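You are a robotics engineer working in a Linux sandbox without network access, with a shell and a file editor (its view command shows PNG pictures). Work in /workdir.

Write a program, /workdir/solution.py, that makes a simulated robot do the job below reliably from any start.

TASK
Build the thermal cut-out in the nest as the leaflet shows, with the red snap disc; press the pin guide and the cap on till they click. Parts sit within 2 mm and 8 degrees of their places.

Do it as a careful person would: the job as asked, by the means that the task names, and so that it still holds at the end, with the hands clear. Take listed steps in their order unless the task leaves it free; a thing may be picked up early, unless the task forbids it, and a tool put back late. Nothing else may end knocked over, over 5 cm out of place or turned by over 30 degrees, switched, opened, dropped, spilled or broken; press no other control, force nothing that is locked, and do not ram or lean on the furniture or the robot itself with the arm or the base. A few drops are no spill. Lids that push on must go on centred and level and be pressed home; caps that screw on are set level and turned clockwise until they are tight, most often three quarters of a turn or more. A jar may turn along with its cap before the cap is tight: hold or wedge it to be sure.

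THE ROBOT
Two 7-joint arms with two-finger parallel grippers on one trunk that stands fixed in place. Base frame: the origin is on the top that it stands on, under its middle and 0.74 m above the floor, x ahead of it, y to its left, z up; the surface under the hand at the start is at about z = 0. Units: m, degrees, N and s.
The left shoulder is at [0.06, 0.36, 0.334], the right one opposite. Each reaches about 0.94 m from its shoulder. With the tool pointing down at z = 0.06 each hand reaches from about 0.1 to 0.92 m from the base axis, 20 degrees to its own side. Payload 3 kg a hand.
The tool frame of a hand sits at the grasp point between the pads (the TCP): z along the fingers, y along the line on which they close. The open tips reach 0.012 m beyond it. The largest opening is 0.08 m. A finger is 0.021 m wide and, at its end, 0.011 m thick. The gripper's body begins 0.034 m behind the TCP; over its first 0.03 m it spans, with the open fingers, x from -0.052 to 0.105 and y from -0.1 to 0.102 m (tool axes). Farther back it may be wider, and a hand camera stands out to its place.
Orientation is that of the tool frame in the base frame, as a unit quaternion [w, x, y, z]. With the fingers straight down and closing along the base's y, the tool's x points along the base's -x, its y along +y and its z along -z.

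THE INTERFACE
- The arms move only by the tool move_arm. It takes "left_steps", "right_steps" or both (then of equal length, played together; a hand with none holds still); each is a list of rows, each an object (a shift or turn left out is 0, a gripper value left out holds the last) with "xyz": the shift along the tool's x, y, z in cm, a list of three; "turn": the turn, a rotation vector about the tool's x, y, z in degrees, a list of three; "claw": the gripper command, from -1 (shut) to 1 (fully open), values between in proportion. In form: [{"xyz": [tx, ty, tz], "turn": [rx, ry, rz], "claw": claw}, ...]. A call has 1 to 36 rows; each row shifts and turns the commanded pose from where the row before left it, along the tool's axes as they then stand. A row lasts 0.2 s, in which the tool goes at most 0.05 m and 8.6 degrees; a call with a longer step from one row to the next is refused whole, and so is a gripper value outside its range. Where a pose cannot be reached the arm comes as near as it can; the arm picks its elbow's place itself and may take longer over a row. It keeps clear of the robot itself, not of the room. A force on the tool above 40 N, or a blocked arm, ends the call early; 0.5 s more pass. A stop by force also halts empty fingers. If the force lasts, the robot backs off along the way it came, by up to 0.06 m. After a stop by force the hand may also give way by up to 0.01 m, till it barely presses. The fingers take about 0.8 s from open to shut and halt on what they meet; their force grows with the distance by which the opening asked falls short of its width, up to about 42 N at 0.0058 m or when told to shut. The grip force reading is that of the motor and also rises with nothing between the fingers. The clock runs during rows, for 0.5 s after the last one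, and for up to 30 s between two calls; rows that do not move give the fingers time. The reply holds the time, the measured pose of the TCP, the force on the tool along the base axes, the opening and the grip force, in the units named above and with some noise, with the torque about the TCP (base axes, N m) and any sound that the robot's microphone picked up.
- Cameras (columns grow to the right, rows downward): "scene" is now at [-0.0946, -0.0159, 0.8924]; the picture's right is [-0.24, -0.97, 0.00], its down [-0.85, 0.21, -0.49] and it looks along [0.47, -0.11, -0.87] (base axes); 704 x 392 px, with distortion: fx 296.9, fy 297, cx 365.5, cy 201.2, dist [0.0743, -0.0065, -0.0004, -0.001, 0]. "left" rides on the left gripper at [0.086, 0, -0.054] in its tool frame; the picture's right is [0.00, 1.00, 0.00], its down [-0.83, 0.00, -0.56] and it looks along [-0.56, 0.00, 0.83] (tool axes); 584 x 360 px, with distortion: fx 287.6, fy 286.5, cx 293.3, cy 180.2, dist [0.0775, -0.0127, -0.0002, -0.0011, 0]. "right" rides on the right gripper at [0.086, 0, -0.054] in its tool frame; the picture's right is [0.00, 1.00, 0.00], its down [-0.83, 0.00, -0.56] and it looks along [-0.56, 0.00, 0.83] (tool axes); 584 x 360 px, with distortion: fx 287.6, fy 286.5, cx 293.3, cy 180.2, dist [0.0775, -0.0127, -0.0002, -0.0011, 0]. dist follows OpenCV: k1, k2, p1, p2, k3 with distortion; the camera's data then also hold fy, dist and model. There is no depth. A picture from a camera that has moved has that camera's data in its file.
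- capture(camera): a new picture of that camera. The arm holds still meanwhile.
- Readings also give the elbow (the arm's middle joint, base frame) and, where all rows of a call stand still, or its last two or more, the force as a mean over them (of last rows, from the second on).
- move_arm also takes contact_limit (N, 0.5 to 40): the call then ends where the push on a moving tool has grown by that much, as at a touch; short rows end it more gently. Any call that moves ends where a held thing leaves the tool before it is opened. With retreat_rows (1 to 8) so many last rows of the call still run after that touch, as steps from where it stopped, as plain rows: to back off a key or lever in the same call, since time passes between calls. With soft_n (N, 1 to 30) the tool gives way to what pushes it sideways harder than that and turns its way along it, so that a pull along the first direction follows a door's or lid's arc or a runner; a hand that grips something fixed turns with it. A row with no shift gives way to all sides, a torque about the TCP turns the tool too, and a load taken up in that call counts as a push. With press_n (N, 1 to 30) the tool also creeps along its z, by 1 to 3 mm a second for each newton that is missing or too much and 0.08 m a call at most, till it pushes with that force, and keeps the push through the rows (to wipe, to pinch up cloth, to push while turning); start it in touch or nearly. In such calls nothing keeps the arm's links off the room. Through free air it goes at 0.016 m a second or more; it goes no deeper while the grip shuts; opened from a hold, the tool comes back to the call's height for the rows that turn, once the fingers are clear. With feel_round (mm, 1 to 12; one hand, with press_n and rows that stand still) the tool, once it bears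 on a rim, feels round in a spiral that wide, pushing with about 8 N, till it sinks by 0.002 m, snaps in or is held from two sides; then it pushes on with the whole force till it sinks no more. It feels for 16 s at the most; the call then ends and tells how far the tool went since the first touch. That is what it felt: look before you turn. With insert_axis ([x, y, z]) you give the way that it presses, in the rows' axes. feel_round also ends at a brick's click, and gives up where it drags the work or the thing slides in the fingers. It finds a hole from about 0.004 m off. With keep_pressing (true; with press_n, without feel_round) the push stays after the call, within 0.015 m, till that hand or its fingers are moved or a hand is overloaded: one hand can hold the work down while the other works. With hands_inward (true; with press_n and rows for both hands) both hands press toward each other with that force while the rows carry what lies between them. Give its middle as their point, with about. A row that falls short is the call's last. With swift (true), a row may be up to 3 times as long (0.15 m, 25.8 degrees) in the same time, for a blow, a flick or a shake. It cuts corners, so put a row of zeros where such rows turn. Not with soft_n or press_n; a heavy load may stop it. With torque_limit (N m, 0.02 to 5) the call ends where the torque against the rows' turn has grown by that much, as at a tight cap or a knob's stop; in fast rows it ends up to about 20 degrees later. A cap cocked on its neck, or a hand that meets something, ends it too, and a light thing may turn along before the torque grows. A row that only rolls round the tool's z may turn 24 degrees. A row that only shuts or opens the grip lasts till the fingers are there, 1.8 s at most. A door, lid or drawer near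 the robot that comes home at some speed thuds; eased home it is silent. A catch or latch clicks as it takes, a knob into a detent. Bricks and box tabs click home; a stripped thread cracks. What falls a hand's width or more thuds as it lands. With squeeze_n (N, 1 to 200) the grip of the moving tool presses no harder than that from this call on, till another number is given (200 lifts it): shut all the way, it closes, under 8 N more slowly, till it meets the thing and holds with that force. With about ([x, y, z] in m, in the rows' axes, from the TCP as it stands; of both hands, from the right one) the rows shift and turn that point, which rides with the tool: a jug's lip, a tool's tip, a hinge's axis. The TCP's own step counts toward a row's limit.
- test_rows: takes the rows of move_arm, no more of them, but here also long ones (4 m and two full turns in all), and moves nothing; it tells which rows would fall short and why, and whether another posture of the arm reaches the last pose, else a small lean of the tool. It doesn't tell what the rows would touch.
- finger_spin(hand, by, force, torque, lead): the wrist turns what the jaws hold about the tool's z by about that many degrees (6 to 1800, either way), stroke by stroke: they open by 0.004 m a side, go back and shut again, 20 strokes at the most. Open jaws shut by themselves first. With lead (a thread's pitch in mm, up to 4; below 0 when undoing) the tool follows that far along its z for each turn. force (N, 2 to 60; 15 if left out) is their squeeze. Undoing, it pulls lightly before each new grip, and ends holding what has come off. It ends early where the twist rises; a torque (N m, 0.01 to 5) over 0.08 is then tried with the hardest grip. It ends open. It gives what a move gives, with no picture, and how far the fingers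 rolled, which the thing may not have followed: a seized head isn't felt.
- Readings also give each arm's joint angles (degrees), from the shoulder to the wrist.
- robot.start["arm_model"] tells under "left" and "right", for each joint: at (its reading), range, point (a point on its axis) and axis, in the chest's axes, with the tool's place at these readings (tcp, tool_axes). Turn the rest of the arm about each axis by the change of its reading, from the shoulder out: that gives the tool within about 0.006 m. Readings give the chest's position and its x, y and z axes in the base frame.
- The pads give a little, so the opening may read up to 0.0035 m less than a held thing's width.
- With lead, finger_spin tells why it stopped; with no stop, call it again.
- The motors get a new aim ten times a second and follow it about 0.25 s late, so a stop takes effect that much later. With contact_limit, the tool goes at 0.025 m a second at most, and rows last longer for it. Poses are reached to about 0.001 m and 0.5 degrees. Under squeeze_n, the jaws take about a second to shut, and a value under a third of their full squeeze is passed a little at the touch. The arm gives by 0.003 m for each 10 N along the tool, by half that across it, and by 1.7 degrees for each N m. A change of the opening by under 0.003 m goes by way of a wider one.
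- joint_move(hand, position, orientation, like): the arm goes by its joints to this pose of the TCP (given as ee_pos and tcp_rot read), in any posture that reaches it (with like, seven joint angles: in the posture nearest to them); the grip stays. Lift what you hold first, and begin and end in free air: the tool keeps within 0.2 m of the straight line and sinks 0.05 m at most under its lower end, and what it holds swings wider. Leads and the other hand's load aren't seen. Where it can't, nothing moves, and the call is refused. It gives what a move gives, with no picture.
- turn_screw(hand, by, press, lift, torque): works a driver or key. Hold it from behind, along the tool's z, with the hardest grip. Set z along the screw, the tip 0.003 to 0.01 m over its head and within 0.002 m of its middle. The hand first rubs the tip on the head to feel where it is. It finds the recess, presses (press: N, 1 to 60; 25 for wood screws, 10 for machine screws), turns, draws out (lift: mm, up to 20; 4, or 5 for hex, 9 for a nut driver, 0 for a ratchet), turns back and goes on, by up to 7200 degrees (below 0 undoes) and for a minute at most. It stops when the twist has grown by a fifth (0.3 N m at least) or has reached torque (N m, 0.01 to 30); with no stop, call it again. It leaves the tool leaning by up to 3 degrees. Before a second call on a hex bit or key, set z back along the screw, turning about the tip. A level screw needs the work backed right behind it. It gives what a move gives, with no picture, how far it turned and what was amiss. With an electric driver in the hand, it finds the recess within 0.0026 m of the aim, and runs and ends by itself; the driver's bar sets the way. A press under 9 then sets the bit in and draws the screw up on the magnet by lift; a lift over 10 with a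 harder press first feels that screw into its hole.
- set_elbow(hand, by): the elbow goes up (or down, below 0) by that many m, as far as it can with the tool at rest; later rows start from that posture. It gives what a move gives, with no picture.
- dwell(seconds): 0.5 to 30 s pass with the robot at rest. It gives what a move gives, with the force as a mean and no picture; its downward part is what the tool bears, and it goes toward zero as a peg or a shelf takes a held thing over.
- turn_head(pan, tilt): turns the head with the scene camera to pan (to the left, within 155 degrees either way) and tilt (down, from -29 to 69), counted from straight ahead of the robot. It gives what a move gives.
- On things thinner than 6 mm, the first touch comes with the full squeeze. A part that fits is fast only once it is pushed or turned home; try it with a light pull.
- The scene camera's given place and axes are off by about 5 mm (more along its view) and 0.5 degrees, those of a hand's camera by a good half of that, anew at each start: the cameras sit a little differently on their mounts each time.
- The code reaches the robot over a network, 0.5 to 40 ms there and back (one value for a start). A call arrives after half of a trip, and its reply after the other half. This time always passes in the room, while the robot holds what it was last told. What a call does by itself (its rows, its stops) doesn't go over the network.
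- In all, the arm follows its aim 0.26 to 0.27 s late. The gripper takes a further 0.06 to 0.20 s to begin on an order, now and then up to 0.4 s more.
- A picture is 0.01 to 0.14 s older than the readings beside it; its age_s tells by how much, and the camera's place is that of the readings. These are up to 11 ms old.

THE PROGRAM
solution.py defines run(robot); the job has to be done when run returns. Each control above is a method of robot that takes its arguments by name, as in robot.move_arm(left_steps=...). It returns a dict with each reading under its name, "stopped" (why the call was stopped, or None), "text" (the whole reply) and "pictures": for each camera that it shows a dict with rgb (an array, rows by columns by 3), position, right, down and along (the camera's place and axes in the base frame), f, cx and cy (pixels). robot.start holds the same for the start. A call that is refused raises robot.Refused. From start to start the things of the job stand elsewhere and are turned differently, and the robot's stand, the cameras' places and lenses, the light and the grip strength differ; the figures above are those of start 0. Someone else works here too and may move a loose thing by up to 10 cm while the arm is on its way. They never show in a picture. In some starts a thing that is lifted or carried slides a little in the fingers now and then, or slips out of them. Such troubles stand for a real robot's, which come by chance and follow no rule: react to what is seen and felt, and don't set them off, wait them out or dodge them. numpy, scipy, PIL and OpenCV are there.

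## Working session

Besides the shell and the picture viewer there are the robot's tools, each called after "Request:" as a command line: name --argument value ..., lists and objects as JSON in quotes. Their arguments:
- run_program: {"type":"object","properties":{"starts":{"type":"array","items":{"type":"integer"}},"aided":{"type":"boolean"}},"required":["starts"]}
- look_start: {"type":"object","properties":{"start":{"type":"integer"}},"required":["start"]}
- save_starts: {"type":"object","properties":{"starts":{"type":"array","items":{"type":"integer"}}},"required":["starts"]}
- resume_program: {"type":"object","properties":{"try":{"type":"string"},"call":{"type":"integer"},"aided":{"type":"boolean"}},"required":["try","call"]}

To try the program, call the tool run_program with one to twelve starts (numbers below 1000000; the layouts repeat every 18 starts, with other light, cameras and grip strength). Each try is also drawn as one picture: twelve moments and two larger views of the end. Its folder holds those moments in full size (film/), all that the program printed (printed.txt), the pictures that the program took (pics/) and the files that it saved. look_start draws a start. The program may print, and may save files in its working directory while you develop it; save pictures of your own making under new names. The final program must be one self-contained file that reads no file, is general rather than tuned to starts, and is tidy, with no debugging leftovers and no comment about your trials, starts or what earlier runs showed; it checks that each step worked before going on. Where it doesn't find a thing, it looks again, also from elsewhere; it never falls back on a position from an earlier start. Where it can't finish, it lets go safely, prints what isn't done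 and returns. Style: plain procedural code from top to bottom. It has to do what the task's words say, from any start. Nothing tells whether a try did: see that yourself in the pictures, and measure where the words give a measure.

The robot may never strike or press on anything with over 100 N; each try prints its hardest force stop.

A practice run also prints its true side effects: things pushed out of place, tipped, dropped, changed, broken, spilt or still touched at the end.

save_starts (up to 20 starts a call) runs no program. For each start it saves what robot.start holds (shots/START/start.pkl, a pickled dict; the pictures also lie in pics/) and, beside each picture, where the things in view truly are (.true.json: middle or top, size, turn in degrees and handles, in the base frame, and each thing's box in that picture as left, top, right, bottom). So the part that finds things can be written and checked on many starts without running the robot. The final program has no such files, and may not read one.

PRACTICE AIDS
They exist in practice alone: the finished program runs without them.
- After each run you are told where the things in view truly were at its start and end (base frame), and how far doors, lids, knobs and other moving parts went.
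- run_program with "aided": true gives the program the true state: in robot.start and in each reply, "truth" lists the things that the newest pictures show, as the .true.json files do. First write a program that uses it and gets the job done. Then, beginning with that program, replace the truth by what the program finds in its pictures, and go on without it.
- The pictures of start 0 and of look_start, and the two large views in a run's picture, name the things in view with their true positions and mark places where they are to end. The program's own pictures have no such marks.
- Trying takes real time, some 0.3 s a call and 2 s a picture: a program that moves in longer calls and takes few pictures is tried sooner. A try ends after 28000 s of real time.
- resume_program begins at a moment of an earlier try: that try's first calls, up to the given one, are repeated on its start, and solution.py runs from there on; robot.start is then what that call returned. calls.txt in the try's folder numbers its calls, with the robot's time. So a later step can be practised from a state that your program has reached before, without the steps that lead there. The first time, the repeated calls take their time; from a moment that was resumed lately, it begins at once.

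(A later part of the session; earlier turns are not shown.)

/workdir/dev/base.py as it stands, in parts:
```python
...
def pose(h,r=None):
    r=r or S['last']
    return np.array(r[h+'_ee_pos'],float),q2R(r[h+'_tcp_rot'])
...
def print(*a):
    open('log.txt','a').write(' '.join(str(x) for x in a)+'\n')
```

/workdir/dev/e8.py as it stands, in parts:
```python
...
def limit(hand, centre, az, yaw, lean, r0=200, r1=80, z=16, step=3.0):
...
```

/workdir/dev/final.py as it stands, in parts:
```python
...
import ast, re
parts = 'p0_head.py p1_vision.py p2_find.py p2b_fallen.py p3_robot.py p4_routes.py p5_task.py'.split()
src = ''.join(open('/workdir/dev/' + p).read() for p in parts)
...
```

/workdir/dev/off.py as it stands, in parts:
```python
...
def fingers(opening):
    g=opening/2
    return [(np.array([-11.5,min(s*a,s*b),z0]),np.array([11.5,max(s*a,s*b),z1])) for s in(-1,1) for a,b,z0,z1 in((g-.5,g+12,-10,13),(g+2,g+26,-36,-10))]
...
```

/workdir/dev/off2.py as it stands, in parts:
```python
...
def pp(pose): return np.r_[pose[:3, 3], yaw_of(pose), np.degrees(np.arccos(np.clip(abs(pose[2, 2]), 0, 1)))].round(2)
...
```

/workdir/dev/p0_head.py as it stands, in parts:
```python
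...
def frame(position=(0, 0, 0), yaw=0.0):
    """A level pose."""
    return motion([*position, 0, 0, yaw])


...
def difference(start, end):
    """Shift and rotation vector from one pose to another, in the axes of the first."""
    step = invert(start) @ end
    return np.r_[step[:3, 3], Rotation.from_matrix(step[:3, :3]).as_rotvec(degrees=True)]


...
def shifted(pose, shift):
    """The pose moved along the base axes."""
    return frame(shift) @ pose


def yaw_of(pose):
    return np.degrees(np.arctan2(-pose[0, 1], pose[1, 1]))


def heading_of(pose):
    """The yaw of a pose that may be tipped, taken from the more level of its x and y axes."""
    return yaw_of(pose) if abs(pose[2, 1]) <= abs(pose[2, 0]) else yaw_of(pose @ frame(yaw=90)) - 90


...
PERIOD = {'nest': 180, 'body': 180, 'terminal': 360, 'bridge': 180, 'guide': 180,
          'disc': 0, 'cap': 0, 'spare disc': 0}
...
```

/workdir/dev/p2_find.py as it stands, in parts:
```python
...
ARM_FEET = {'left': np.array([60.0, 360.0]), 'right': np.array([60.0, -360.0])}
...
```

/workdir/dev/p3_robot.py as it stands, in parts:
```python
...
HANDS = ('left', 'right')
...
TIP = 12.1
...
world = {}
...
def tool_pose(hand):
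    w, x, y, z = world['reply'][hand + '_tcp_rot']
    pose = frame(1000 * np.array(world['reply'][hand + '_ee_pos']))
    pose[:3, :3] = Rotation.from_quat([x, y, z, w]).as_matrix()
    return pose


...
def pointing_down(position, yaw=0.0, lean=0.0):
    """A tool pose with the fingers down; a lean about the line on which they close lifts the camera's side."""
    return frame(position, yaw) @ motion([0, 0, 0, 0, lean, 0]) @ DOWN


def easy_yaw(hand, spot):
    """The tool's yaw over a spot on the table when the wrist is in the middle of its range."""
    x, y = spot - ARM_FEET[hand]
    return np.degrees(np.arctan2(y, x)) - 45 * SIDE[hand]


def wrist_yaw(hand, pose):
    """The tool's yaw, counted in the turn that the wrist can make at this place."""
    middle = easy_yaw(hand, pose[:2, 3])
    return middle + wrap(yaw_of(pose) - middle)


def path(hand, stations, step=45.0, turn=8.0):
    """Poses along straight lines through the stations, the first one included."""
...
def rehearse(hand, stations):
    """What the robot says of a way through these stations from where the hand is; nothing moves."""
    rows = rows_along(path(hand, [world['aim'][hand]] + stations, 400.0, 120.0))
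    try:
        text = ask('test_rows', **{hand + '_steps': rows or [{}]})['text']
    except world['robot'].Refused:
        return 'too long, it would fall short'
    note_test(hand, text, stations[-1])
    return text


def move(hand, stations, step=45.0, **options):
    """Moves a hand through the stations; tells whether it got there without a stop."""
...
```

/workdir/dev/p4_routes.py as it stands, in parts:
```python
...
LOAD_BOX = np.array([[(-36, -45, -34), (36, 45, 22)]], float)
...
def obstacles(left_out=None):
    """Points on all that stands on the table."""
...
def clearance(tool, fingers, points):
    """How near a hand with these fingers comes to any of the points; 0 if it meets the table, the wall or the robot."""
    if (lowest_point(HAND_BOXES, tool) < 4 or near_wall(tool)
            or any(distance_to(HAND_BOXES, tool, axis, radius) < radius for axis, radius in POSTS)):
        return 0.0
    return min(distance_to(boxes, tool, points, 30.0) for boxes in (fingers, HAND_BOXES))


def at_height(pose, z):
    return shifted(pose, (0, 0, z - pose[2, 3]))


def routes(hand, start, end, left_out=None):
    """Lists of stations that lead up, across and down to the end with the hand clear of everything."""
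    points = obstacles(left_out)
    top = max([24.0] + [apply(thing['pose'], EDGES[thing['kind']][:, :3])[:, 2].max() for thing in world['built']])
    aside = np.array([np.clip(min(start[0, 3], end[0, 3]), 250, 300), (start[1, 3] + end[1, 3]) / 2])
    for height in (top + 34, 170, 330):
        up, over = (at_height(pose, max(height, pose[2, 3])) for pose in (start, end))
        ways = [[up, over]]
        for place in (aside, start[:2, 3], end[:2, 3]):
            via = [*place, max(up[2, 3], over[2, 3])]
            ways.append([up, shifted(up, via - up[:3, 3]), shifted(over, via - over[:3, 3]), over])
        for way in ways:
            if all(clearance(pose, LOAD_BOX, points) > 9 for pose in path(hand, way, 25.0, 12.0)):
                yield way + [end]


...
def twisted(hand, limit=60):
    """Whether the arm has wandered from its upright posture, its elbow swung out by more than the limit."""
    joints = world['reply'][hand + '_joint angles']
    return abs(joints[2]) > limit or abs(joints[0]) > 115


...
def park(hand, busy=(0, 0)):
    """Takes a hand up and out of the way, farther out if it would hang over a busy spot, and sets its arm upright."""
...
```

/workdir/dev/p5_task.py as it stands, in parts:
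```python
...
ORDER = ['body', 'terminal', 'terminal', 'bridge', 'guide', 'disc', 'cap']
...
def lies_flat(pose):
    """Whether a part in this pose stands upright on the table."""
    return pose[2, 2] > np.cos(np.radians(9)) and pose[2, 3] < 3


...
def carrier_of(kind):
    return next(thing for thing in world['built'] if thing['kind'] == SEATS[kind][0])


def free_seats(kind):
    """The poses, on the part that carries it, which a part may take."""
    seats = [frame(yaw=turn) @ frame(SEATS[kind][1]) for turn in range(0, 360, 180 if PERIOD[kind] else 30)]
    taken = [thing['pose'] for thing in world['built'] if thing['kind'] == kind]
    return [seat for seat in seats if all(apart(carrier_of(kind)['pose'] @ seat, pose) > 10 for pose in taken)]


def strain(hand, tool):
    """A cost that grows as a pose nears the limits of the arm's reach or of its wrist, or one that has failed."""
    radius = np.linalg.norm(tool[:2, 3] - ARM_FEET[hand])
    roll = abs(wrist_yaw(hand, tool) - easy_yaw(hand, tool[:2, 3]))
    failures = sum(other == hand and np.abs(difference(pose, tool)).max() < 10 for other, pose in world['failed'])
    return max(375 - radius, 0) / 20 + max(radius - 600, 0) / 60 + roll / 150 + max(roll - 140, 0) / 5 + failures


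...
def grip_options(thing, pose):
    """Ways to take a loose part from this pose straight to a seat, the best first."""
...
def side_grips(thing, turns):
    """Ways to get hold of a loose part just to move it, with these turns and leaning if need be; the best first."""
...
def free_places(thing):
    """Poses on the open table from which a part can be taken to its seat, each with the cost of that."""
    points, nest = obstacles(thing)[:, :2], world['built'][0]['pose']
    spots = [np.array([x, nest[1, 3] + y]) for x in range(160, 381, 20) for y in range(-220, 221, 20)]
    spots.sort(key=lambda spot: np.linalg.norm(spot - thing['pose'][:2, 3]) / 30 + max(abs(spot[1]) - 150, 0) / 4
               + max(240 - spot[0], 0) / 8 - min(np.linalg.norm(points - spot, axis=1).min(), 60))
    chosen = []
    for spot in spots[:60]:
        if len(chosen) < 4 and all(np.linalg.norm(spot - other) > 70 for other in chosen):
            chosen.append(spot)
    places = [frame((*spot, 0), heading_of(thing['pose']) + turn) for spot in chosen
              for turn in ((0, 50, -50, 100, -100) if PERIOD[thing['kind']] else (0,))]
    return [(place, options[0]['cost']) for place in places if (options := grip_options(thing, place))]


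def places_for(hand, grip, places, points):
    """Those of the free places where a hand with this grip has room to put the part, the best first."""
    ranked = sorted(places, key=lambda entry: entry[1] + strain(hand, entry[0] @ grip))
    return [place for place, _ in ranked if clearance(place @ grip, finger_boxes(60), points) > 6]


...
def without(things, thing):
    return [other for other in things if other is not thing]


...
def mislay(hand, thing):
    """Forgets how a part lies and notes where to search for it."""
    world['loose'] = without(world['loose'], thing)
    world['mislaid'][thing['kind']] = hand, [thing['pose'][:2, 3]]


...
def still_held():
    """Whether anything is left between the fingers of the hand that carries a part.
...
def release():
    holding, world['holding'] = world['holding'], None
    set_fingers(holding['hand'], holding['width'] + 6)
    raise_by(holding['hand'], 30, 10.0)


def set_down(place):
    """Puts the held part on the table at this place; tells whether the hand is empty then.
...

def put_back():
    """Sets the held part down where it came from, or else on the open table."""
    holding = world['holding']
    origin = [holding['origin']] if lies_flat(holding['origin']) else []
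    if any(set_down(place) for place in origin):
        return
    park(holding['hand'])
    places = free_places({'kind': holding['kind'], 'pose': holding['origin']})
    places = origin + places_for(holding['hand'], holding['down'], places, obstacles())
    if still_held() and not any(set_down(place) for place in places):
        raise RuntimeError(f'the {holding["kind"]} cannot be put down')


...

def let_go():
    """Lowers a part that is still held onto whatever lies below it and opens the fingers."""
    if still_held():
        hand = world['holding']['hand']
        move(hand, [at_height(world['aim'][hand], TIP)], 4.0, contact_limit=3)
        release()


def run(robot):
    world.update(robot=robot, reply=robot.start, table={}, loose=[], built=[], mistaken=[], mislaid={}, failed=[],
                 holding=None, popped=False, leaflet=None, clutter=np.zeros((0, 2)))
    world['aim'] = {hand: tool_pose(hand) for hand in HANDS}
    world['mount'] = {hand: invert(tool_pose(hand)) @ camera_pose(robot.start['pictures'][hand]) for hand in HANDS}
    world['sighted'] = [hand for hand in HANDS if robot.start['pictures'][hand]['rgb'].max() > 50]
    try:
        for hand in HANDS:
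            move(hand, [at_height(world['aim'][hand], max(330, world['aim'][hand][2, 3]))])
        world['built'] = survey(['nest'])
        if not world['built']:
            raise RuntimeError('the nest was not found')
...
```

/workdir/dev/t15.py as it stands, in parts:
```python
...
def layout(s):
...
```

```bash
cd /workdir; cat > dev/t41.py <<'EOF'
import sys,time; sys.path.insert(0,'dev')
import off2
from t15 import *
for n in range(18):
  loose,nest,leaf=layout(n)
  built=[{'kind':'nest','pose':nest}]
  world.update(loose=loose,built=built,leaflet=leaf,clutter=np.zeros((0,2)),failed=[],sighted=HANDS)
  out=[]
  for kind in ORDER:
    ths=[t for t in world['loose'] if t['kind']==kind]
    res=[(grip_options(t,t['pose']),t) for t in ths]
    res.sort(key=lambda r:r[0][0]['cost'] if r[0] else 99)
    O,t=res[0]
    if not O:
        S=side_grips(t,range(0,360,15)) or side_grips(t,range(5,360,5))
        out.append(kind[:4]+' '+' '.join('%s%.0f/%.0f c%.1f'%(o['hand'][0],*pp(t['pose']@o['grip'])[3:],o['cost']) for o in S[:2]))
    world['loose']=without(world['loose'],t); built.append({'kind':kind,'pose':carrier_of(kind)['pose']@free_seats(kind)[0]})
  if out: print(n,' | '.join(out),flush=True)
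EOF
python3 dev/t41.py > o1.txt; cd dev; cat > ed53.py <<'EOF'
def sub(f, a, b):
    s = open(f).read()
    assert s.count(a) == 1, (f, a, s.count(a))
    open(f, 'w').write(s.replace(a, b))
sub('p5_task.py', '''    radius = np.linalg.norm(tool[:2, 3] - ARM_FEET[hand])
    roll = abs(wrist_yaw(hand, tool) - easy_yaw(hand, tool[:2, 3]))
    failures = sum(other == hand and np.abs(difference(pose, tool)).max() < 10 for other, pose in world['failed'])
    return max(375 - radius, 0) / 20 + max(radius - 600, 0) / 60 + roll / 150 + max(roll - 140, 0) / 5 + failures
''', '''    outward = tool[:2, 3] - ARM_FEET[hand]
    radius, roll = np.linalg.norm(outward), abs(wrist_yaw(hand, tool) - easy_yaw(hand, tool[:2, 3]))
    # The fingers can lean far towards their own shoulder, but only a little the other way.
    bend = 90 * (np.linalg.norm(tool[:2, 2]) + 1.5 * tool[:2, 2] @ outward / radius) - (radius - 150) / 10
    failures = sum(other == hand and np.abs(difference(pose, tool)).max() < 10 for other, pose in world['failed'])
    return (max(375 - radius, 0) / 20 + max(radius - 600, 0) / 60 + roll / 150 + max(roll - 140, 0) / 5
            + max(bend, 0) / 12 + failures)
''')
sub('p5_task.py', '''    places = [frame((*spot, 0), heading_of(thing['pose']) + turn) for spot in chosen
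              for turn in ((0, 50, -50, 100, -100) if PERIOD[thing['kind']] else (0,))]
    return [(place, options[0]['cost']) for place in places if (options := grip_options(thing, place))]
''', '''    period, places = PERIOD[thing['kind']] or 45, []
    for spot, turn in itertools.product(chosen, range(0, period, 45)):
        place = frame((*spot, 0), heading_of(thing['pose']) + turn)
        for option in grip_options(thing, place)[:1]:
            places += [(place @ frame(yaw=further), option['cost']) for further in range(0, 360, period)]
    return places
''')
sub('p3_robot.py', "stations, 400.0, 120.0))", "stations, 400.0, 40.0))")
sub('p4_routes.py', '''    for height in (top + 34, 170, 330):
        up, over = (at_height(pose, max(height, pose[2, 3])) for pose in (start, end))
        ways = [[up, over]]
        for place in (aside, start[:2, 3], end[:2, 3]):
            via = [*place, max(up[2, 3], over[2, 3])]
            ways.append([up, shifted(up, via - up[:3, 3]), shifted(over, via - over[:3, 3]), over])
        for way in ways:
            if all(clearance(pose, LOAD_BOX, points) > 9 for pose in path(hand, way, 25.0, 12.0)):
                yield way + [end]
''', '''    ways = []
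    if any(pose[2, 3] < 100 and pose[2, 2] > -0.9 for pose in (start, end)):
        # A steep lean is best taken up and given up on the spot, well above the table, where the wrist can follow.
        up, over = (at_height(pose, max(140, pose[2, 3])) for pose in (start, end))
        ways.append([up, *(pointing_down(pose[:3, 3], yaw_of(pose)) for pose in (up, over)), over])
    for height in (top + 34, 170, 330):
        up, over = (at_height(pose, max(height, pose[2, 3])) for pose in (start, end))
        ways.append([up, over])
        for place in (aside, start[:2, 3], end[:2, 3]):
            via = [*place, max(up[2, 3], over[2, 3])]
            ways.append([up, shifted(up, via - up[:3, 3]), shifted(over, via - over[:3, 3]), over])
    for way in ways:
        if all(clearance(pose, LOAD_BOX, points) > 9 for pose in path(hand, way, 25.0, 12.0)):
            yield way + [end]
''')
sub('p5_task.py', '''def put_back():
    """Sets the held part down where it came from, or else on the open table."""
    holding = world['holding']
    origin = [holding['origin']] if lies_flat(holding['origin']) else []
    if any(set_down(place) for place in origin):
        return
    park(holding['hand'])
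    places = free_places({'kind': holding['kind'], 'pose': holding['origin']})
    places = origin + places_for(holding['hand'], holding['down'], places, obstacles())
    if still_held() and not any(set_down(place) for place in places):
        raise RuntimeError(f'the {holding["kind"]} cannot be put down')
''', '''def let_go():
    """Lowers a part that is still held onto whatever lies below it and opens the fingers."""
    if still_held():
        hand, kind = world['holding']['hand'], world['holding']['kind']
        move(hand, [at_height(world['aim'][hand], TIP)], 4.0, contact_limit=3)
        release()
        mislay(hand, {'kind': kind, 'pose': tool_pose(hand)})


def put_back():
    """Sets the held part down where it came from, or else on the open table, or at worst right where it is."""
    hand, kind, origin, grip = (world['holding'][key] for key in ('hand', 'kind', 'origin', 'down'))
    if lies_flat(origin) and set_down(origin):
        return
    places = places_for(hand, grip, free_places({'kind': kind, 'pose': origin}), obstacles())
    if not any(set_down(place) for place in places[:12]):
        let_go()
        park(hand)
''')
sub('p5_task.py', '''def let_go():
    """Lowers a part that is still held onto whatever lies below it and opens the fingers."""
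    if still_held():
        hand = world['holding']['hand']
        move(hand, [at_height(world['aim'][hand], TIP)], 4.0, contact_limit=3)
        release()


''', '')
sub('p4_routes.py', "    return abs(joints[2]) > limit or abs(joints[0]) > 115\n", "    return abs(joints[2]) > limit or abs(joints[0]) > 115 or abs(joints[4]) > 125\n")
sub('p4_routes.py', '''"""Whether the arm has wandered from its upright posture, its elbow swung out by more than the limit."""''', '''"""Whether the arm has wandered from its upright posture: the elbow swung out beyond the limit, or a joint wound up."""''')
EOF
python3 ed53.py; cd ..; python3 dev/final.py; python3 dev/t41.py > o2.txt; cat o1.txt; echo; cat o2.txt; grep -l "cannot be put" runs/*/printed.txt
```

```text
unused top-level: {'run'}
undefined: set()
910 123     """Whether the arm has wandered from its upright posture: the elbow swung out beyond the limit, or a joint wound up."""
1692 lines
0 term l-32/0 c6.6 l148/0 c6.8
4 term l-9/12 c8.2 r6/12 c8.3
6 term l-150/0 c6.2 r30/0 c6.3
7 term r-28/0 c6.0 r-28/12 c6.4
8 term l-82/33 c8.9 l-82/30 c9.1
9 term r176/0 c9.0 l176/0 c9.1 | guid l-33/22 c7.5 l-33/30 c7.5
12 term l-169/12 c6.5 l-169/0 c6.6 | cap r62/22 c6.6 r77/22 c6.7
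13 term r144/0 c6.9 l-36/0 c6.9
14 term l-149/0 c5.2 r31/0 c6.1
16 body l-138/20 c9.3 r42/22 c9.3 | brid r142/12 c6.8 r157/12 c6.9

0 term l-32/0 c6.6 l148/0 c6.8
4 term r6/12 c8.3 l-9/0 c8.4
6 term l-150/0 c6.2 r30/0 c6.3
7 term r-28/0 c6.0 l-28/0 c6.7
8 term l-82/30 c14.7 l-82/33 c15.3
9 term r176/0 c9.0 l176/0 c9.1 | guid r147/20 c7.8 l-3/0 c8.2
12 term l-169/12 c6.5 l-169/0 c6.6 | cap r122/30 c7.3 r107/22 c7.4
13 term r144/0 c6.9 l-36/0 c6.9
14 term l-149/0 c5.2 r31/0 c6.1
16 body l-138/20 c9.4 r132/20 c9.7 | brid r142/12 c6.8 r157/12 c6.9
runs/052_start13/printed.txt
runs/052_start15/printed.txt
runs/052_start9/printed.txt
```

```bash
cd /workdir && ls dev | head -100 && wc -l dev/p*.py solution.py && grep -n "def twisted" -A8 dev/p4_routes.py
```

```text
b.sh
bak050
base.py
bd.sh
bo.sh
build.sh
crop.py
drop_dev.py
e1.py
e10.py
e11.py
e12.py
e13.py
e14.py
e2.py
e3.py
e4.py
e5.py
e6.py
e7.py
e8.py
e9.py
ed50.py
ed51.py
ed52.py
ed53.py
endtruth.py
final.py
final_050.py
fitdim.py
fk.py
flip_dev.py
mont.py
notes_dev.py
off.py
off2.py
over_dev.py
p0_head.py
p1_vision.py
p2_find.py
p2b_fallen.py
p3_robot.py
p4_calib.py
p4_routes.py
p5_task.py
rep.py
rep2.py
sol_014.py
sol_018.py
sol_034.py
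sol_040.py
sol_049.py
sum.py
t1.py
t10.py
t11.py
t12.py
t13.py
t14.py
t15.py
t16.py
t17.py
t18.py
t19.py
t2.py
t20.py
t21.py
t22.py
t23.py
t24.py
t25.py
t26.py
t27.py
t28.py
t29.py
t3.py
t30.py
t31.py
t32.py
t33.py
t34.py
t35.py
t36.py
t37.py
t38.py
t39.py
t3b.py
t4.py
t40.py
t41.py
t5.py
t6.py
t7.py
t8.py
t9.py
tries.py
   142 dev/p0_head.py
   192 dev/p1_vision.py
   236 dev/p2_find.py
   112 dev/p2b_fallen.py
   132 dev/p3_robot.py
    21 dev/p4_calib.py
   278 dev/p4_routes.py
   633 dev/p5_task.py
  1692 solution.py
  3438 total
100:def twisted(hand, limit=60):
101-    """Whether the arm has wandered from its upright posture: the elbow swung out beyond the limit, or a joint wound up."""
102-    joints = world['reply'][hand + '_joint angles']
103-    return abs(joints[2]) > limit or abs(joints[0]) > 115 or abs(joints[4]) > 125
104-
105-
106-def unfold(hand):
107-    """Frees an arm that finds no route: the hand rises, and leaves its shoulder where it is folded up close to it."""
108-    outward = world['aim'][hand][:2, 3] - ARM_FEET[hand]
```

```bash
cd /workdir && cat dev/p4_routes.py
```

```text
# ---------------------------------------------------------------- keeping clear of things

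# The gripper's body, the box on its back, the camera and the wrist, as corners of boxes in the tool's frame.
HAND_BOXES = np.array([[(-28, -103, -110), (28, 103, -34)], [(-53, -20, -85), (-28, 20, -40)],
                       [(28, -20, -100), (106, 20, -56)], [(66, -20, -56), (86, 20, -41)],
                       [(86, -20, -56), (96, 20, -48)], [(-55, -55, -260), (55, 55, -110)]], float)

# The room that the fingers and what they hold need on a journey.
LOAD_BOX = np.array([[(-36, -45, -34), (36, 45, 22)]], float)

# Points on the axes of the arms' feet and of the mast, with the distance that a hand keeps from them.
POSTS = [(np.array([(*foot, z) for foot in ARM_FEET.values() for z in range(0, 91, 15)]), 98),
         (np.array([(0, 0, z) for z in range(0, 400, 15)], float), 32)]


def obstacles(left_out=None):
    """Points on all that stands on the table."""
    clouds = [apply(thing['pose'], EDGES[thing['kind']][::2, :3])
              for thing in world['loose'] + world['built'] if thing is not left_out]
    if world['built']:
        lugs = [(x, y, 4) for x in (-72, -63, 63, 72) for y in range(-12, 13, 4)]
        clouds.append(apply(world['built'][0]['pose'], lugs))
    if world['leaflet'] is not None:
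        face = [((LEAFLET_LEAN - 0.02) * z - 4, y, z) for z in np.linspace(0, LEAFLET_HEIGHT, 34)
                for y in np.linspace(-LEAFLET_WIDTH / 2 - 16, LEAFLET_WIDTH / 2 + 16, 46)]
        clouds.append(apply(world['leaflet'], face))
    clouds += [np.c_[world['clutter'], np.full(len(world['clutter']), z)] for z in (5, 30, 55, 80)]
    return np.vstack(clouds)


def distance_to(boxes, tool, points, reach):
    """How near any of the points comes to boxes that ride with the tool, or the reach if none comes nearer."""
    local, boxes = apply(invert(tool), points), np.array(boxes)
    local = local[((local > boxes.min((0, 1)) - reach) & (local < boxes.max((0, 1)) + reach)).all(1)]
    return np.linalg.norm(local - local.clip(boxes[:, :1], boxes[:, 1:]), axis=2).min(initial=reach)


def lowest_point(boxes, tool):
    return tool[2, 3] + (boxes * tool[2, :3]).min(1).sum(1).min()


def near_wall(tool):
    """Whether the hand reaches farther than the back of the leaflet, where the wall may be."""
    farthest = tool[0, 3] + (HAND_BOXES * tool[0, :3]).max(1).sum(1).max()
    return world['leaflet'] is not None and farthest > world['leaflet'][0, 3] + LEAFLET_DEPTH


def clearance(tool, fingers, points):
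    """How near a hand with these fingers comes to any of the points; 0 if it meets the table, the wall or the robot."""
    if (lowest_point(HAND_BOXES, tool) < 4 or near_wall(tool)
            or any(distance_to(HAND_BOXES, tool, axis, radius) < radius for axis, radius in POSTS)):
        return 0.0
    return min(distance_to(boxes, tool, points, 30.0) for boxes in (fingers, HAND_BOXES))


def at_height(pose, z):
    return shifted(pose, (0, 0, z - pose[2, 3]))


def routes(hand, start, end, left_out=None):
    """Lists of stations that lead up, across and down to the end with the hand clear of everything."""
    points = obstacles(left_out)
    top = max([24.0] + [apply(thing['pose'], EDGES[thing['kind']][:, :3])[:, 2].max() for thing in world['built']])
    aside = np.array([np.clip(min(start[0, 3], end[0, 3]), 250, 300), (start[1, 3] + end[1, 3]) / 2])
    ways = []
    if any(pose[2, 3] < 100 and pose[2, 2] > -0.9 for pose in (start, end)):
        # A steep lean is best taken up and given up on the spot, well above the table, where the wrist can follow.
        up, over = (at_height(pose, max(140, pose[2, 3])) for pose in (start, end))
        ways.append([up, *(pointing_down(pose[:3, 3], yaw_of(pose)) for pose in (up, over)), over])
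    for height in (top + 34, 170, 330):
        up, over = (at_height(pose, max(height, pose[2, 3])) for pose in (start, end))
        ways.append([up, over])
        for place in (aside, start[:2, 3], end[:2, 3]):
            via = [*place, max(up[2, 3], over[2, 3])]
            ways.append([up, shifted(up, via - up[:3, 3]), shifted(over, via - over[:3, 3]), over])
    for way in ways:
        if all(clearance(pose, LOAD_BOX, points) > 9 for pose in path(hand, way, 25.0, 12.0)):
            yield way + [end]


def find_route(hand, end, left_out=None, before=()):
    """The stations of a clear route that the arm can follow, beginning with those given; None if there is none."""
    for way in routes(hand, before[-1] if before else world['aim'][hand], end, left_out):
        verdict = rehearse(hand, [*before, *way])
        if 'fall short' not in verdict:
            return [*before, *way]
        if 'no clear posture' in verdict:
            break
    return None


def travel(hand, end, left_out=None):
    """Takes a hand to a pose by a clear route; tells whether it got there."""
    way = find_route(hand, end, left_out)
    return way is not None and move(hand, way)


def twisted(hand, limit=60):
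    """Whether the arm has wandered from its upright posture: the elbow swung out beyond the limit, or a joint wound up."""
    joints = world['reply'][hand + '_joint angles']
    return abs(joints[2]) > limit or abs(joints[0]) > 115 or abs(joints[4]) > 125


def unfold(hand):
    """Frees an arm that finds no route: the hand rises, and leaves its shoulder where it is folded up close to it."""
    outward = world['aim'][hand][:2, 3] - ARM_FEET[hand]
    radius = np.linalg.norm(outward)
    shift = outward / radius * np.clip(370 - radius, 0, 100)
    note('unfold', hand, pp(world['aim'][hand]), shift)
    move(hand, [shifted(world['aim'][hand], (*shift, max(150 - world['aim'][hand][2, 3], 20)))], 5.0, contact_limit=10)
    raise_by(hand, max(360 - world['aim'][hand][2, 3], 0))


def take_posture(hand, place, joints):
    """Brings the hand to a place, pointing down, with the arm's joints near these angles."""
    note('joint move', hand, world['reply'][hand + '_joint angles'])
    try:
        ask('joint_move', hand=hand, position=(place[:3, 3] / 1000).tolist(), orientation=[0, 0, 1, 0], like=joints)
    except world['robot'].Refused as refusal:
        print(f'The {hand} arm could not be set upright: {refusal}')
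    world['aim'][hand] = tool_pose(hand)
    note('   now', world['reply'][hand + '_joint angles'])


def untwist(hand):
    """Turns a twisted shoulder back from a place where the upper arm stands plumb, so that the hand hardly swings."""
    if travel(hand, pointing_down((370, -90 * SIDE[hand], 340))):
        note('untwist', hand, world['reply'][hand + '_joint angles'])
        ask('set_elbow', hand=hand, by=0.3)
        take_posture(hand, pointing_down((320, -10 * SIDE[hand], 400)), [55, -20, 0, 130, 0, 70, 55])


def park(hand, busy=(0, 0)):
    """Takes a hand up and out of the way, farther out if it would hang over a busy spot, and sets its arm upright."""
    place = pointing_down((360, 420 * SIDE[hand], 360))
    if np.linalg.norm(place[:2, 3] - busy) < 140:
        place = shifted(place, (20, 200 * SIDE[hand], 0))
    if apart(world['aim'][hand], place) > 30 and not travel(hand, place):
        unfold(hand)
        travel(hand, place)
    if twisted(hand):
        untwist(hand)
        travel(hand, place)
    if twisted(hand, 20) or apart(world['aim'][hand], place) > 30:
        take_posture(hand, place, [-20, -40, 0, 150, 0, 68, -20])


def make_room_for(hand, spot=(0, 0)):
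    park(HANDS[1 - HANDS.index(hand)], spot)


def come_near(hand, spot):
    """Gets the arms ready for one hand to go to a spot. The way round the mast begins low down in front of it."""
    make_room_for(hand, spot)
    if spot[0] < 130 and spot[1] * SIDE[hand] < 0:
        front = np.array([240, -100 * SIDE[hand]])
        travel(hand, pointing_down((*front, 130), easy_yaw(hand, front)))


# ---------------------------------------------------------------- surveying the table

# Tool places, yaws and leans from which the left hand surveys the table; the right one takes their mirror images.
# The later rounds are for things that the first doesn't show.
SURVEY_ROUNDS = [[((395, 170, 295), 0, 25), ((231, 160, 287), 0, 34)],
                 [((400, 330, 310), 0, 34), ((400, 20, 300), 0, 34), ((260, 120, 295), -70, 10)],
                 [((300, 60, 300), -120, 5), ((350, 300, 300), -20, 34), ((415, 200, 305), 0, 30)]]


def survey_pictures(hand, spots):
    """A hand's pictures of its half of the table, and of the other half if it has the only working camera."""
    make_room_for(hand)
    set_fingers(hand, 0)
    views = []
    for side in (SIDE[hand],) if len(world['sighted']) > 1 else (SIDE[hand], -SIDE[hand]):
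        for (x, y, z), yaw, lean in spots:
            if travel(hand, pointing_down((x, y * side, z), yaw * side, lean)):
                views.append(look(hand))
    if views and hand not in world['table']:
        world['table'][hand] = table_tint(views)
        for view in views:
            view['table'] = world['table'][hand]
    return views


def overlap(thing, other):
    """Whether the middle of one thing lies within the outline of another."""
    return any((np.abs(apply(invert(a['pose']), b['pose'][:3, 3])[:2]) < EDGES[a['kind']][:, :2].max(0) + 6).all()
               for a, b in ((thing, other), (other, thing)))


def choose_things(candidates, wanted):
    """The most credible candidates for the wanted kinds; those near the nest are preferred."""
    def merit(thing):
        far = world['built'] and apart(thing['pose'], world['built'][0]['pose']) > 340
        doubted = any(kind == thing['kind'] and apart(pose, thing['pose']) < 12 for kind, pose in world['mistaken'])
        return thing['credit'] * (0.6 if far else 1.0) * (0.6 if doubted else 1.0)

    chosen = []
    for thing in sorted(candidates, key=merit, reverse=True):
        count = sum(other['kind'] == thing['kind'] for other in chosen)
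        if count < wanted.count(thing['kind']) and merit(thing) > 0.3:
            if not any(overlap(thing, other) for other in chosen + world['built'][:1]):
                chosen.append(thing)
    return chosen


def survey(wanted):
    """Looks over the table, from more and more places, till it has found things of all the wanted kinds."""
    views, sightings = [], []
    for spots in SURVEY_ROUNDS:
        new = [view for hand in world['sighted'] for view in survey_pictures(hand, spots)]
        views += new
        leaflet = find_leaflet(views)
        world['leaflet'] = world['leaflet'] if leaflet is None else leaflet
        sightings += [found for view in new for found in find_parts(view, set(wanted), world['leaflet'])]
        things = choose_things(merge_sightings(sightings, views, world['leaflet']), wanted)
        note('survey', [(t['kind'], pp(t['pose'])[[0, 1, 3]].round().tolist(), round(t['credit'], 2)) for t in things])
        if sum(thing['kind'] != 'spare disc' for thing in things) == len(wanted) - wanted.count('spare disc'):
            break
    if world['built']:
        world['clutter'] = find_clutter(views, world['leaflet'], things + world['built'])
    return things


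def fit_camera(views, given, nest, depth):
    """Fits a camera's pose on its hand and the nest's pose to pictures of the empty nest.
    The fit begins with the camera this much farther along its view than given."""
    free = np.eye(6)[[0, 1, 5]]
    sigmas, total = np.array([3, 3, 7, 0.4, 0.4, 0.4, 30, 30, 30.0]), depth * np.eye(9)[2]
    for view in views:
        view['camera'] = view['tool'] @ given @ motion(total[:6])
    fits = [locate(view, 'nest', nest, 16, 4)[0] for view in views]
    for reach, width in ((3, 5), (3, 0.75), (3, 0.75), (2, 0.5), (2, 0.5)):
        matches = [match_edges(view, 'nest', pose, reach) for view, pose in zip(views, fits)]

        def residuals(step):
            mount, pose = given @ motion((total + step)[:6]), nest @ motion((total + step)[6:] @ free)
            return np.vstack([(project(view, apply(pose, points), view['tool'] @ mount) - targets) * normals
                              for view, (points, targets, normals, _, _) in zip(views, matches)]).sum(1)

        total = total + robust_step(residuals, np.concatenate([m[3] for m in matches]) / 3, sigmas, total, width)
        fits = [nest @ motion(total[6:] @ free)] * len(views)
        for view in views:
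            view['camera'] = view['tool'] @ given @ motion(total[:6])
    return given @ motion(total[:6]), fits[0], min(edge_score(view, 'nest', fits[0]) for view in views)


def look_round(hand, spot, offsets):
    """Pictures of a spot on the table from four sides, with the tool at these offsets from it."""
    come_near(hand, spot)
    set_fingers(hand, 80)
    outward = spot - ARM_FEET[hand]
    views = []
    for turn, offset in zip((-120, -40, 40, 120), offsets):
        yaw = easy_yaw(hand, spot) + turn * SIDE[hand]
        place = apply(frame((*spot, 0), yaw), offset)
        for extra in (0, 40, 80):
            if travel(hand, pointing_down(place + [*(extra * outward / np.linalg.norm(outward)), extra], yaw)):
                views.append(look(hand))
                break
    return views


def calibrate(hand, nest):
    """Looks at the nest from several sides to learn how the hand's camera really sits; tells whether that worked."""
    for offsets, enough in (([(10, 30, 110), (-20, -60, 180), (10, 20, 80), (-30, 50, 140)], 0.42),
                            ([(-20, -30, 150), (10, 25, 100), (-10, 50, 170), (10, -20, 90)], 0.35)):
        views = look_round(hand, nest['pose'][:2, 3], offsets)
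        if len(views) > 1:
            fits = [fit_camera(views, world['mount'][hand], nest['pose'], depth) for depth in range(-18, 19, 6)]
            mount, pose, score = max(fits, key=lambda fit: fit[2])
            note('calibrated', hand, len(views), difference(np.eye(4), mount), pp(pose), score)
            if score > enough:
                world['mount'][hand], nest['pose'] = mount, pose
                return True
    return False
```

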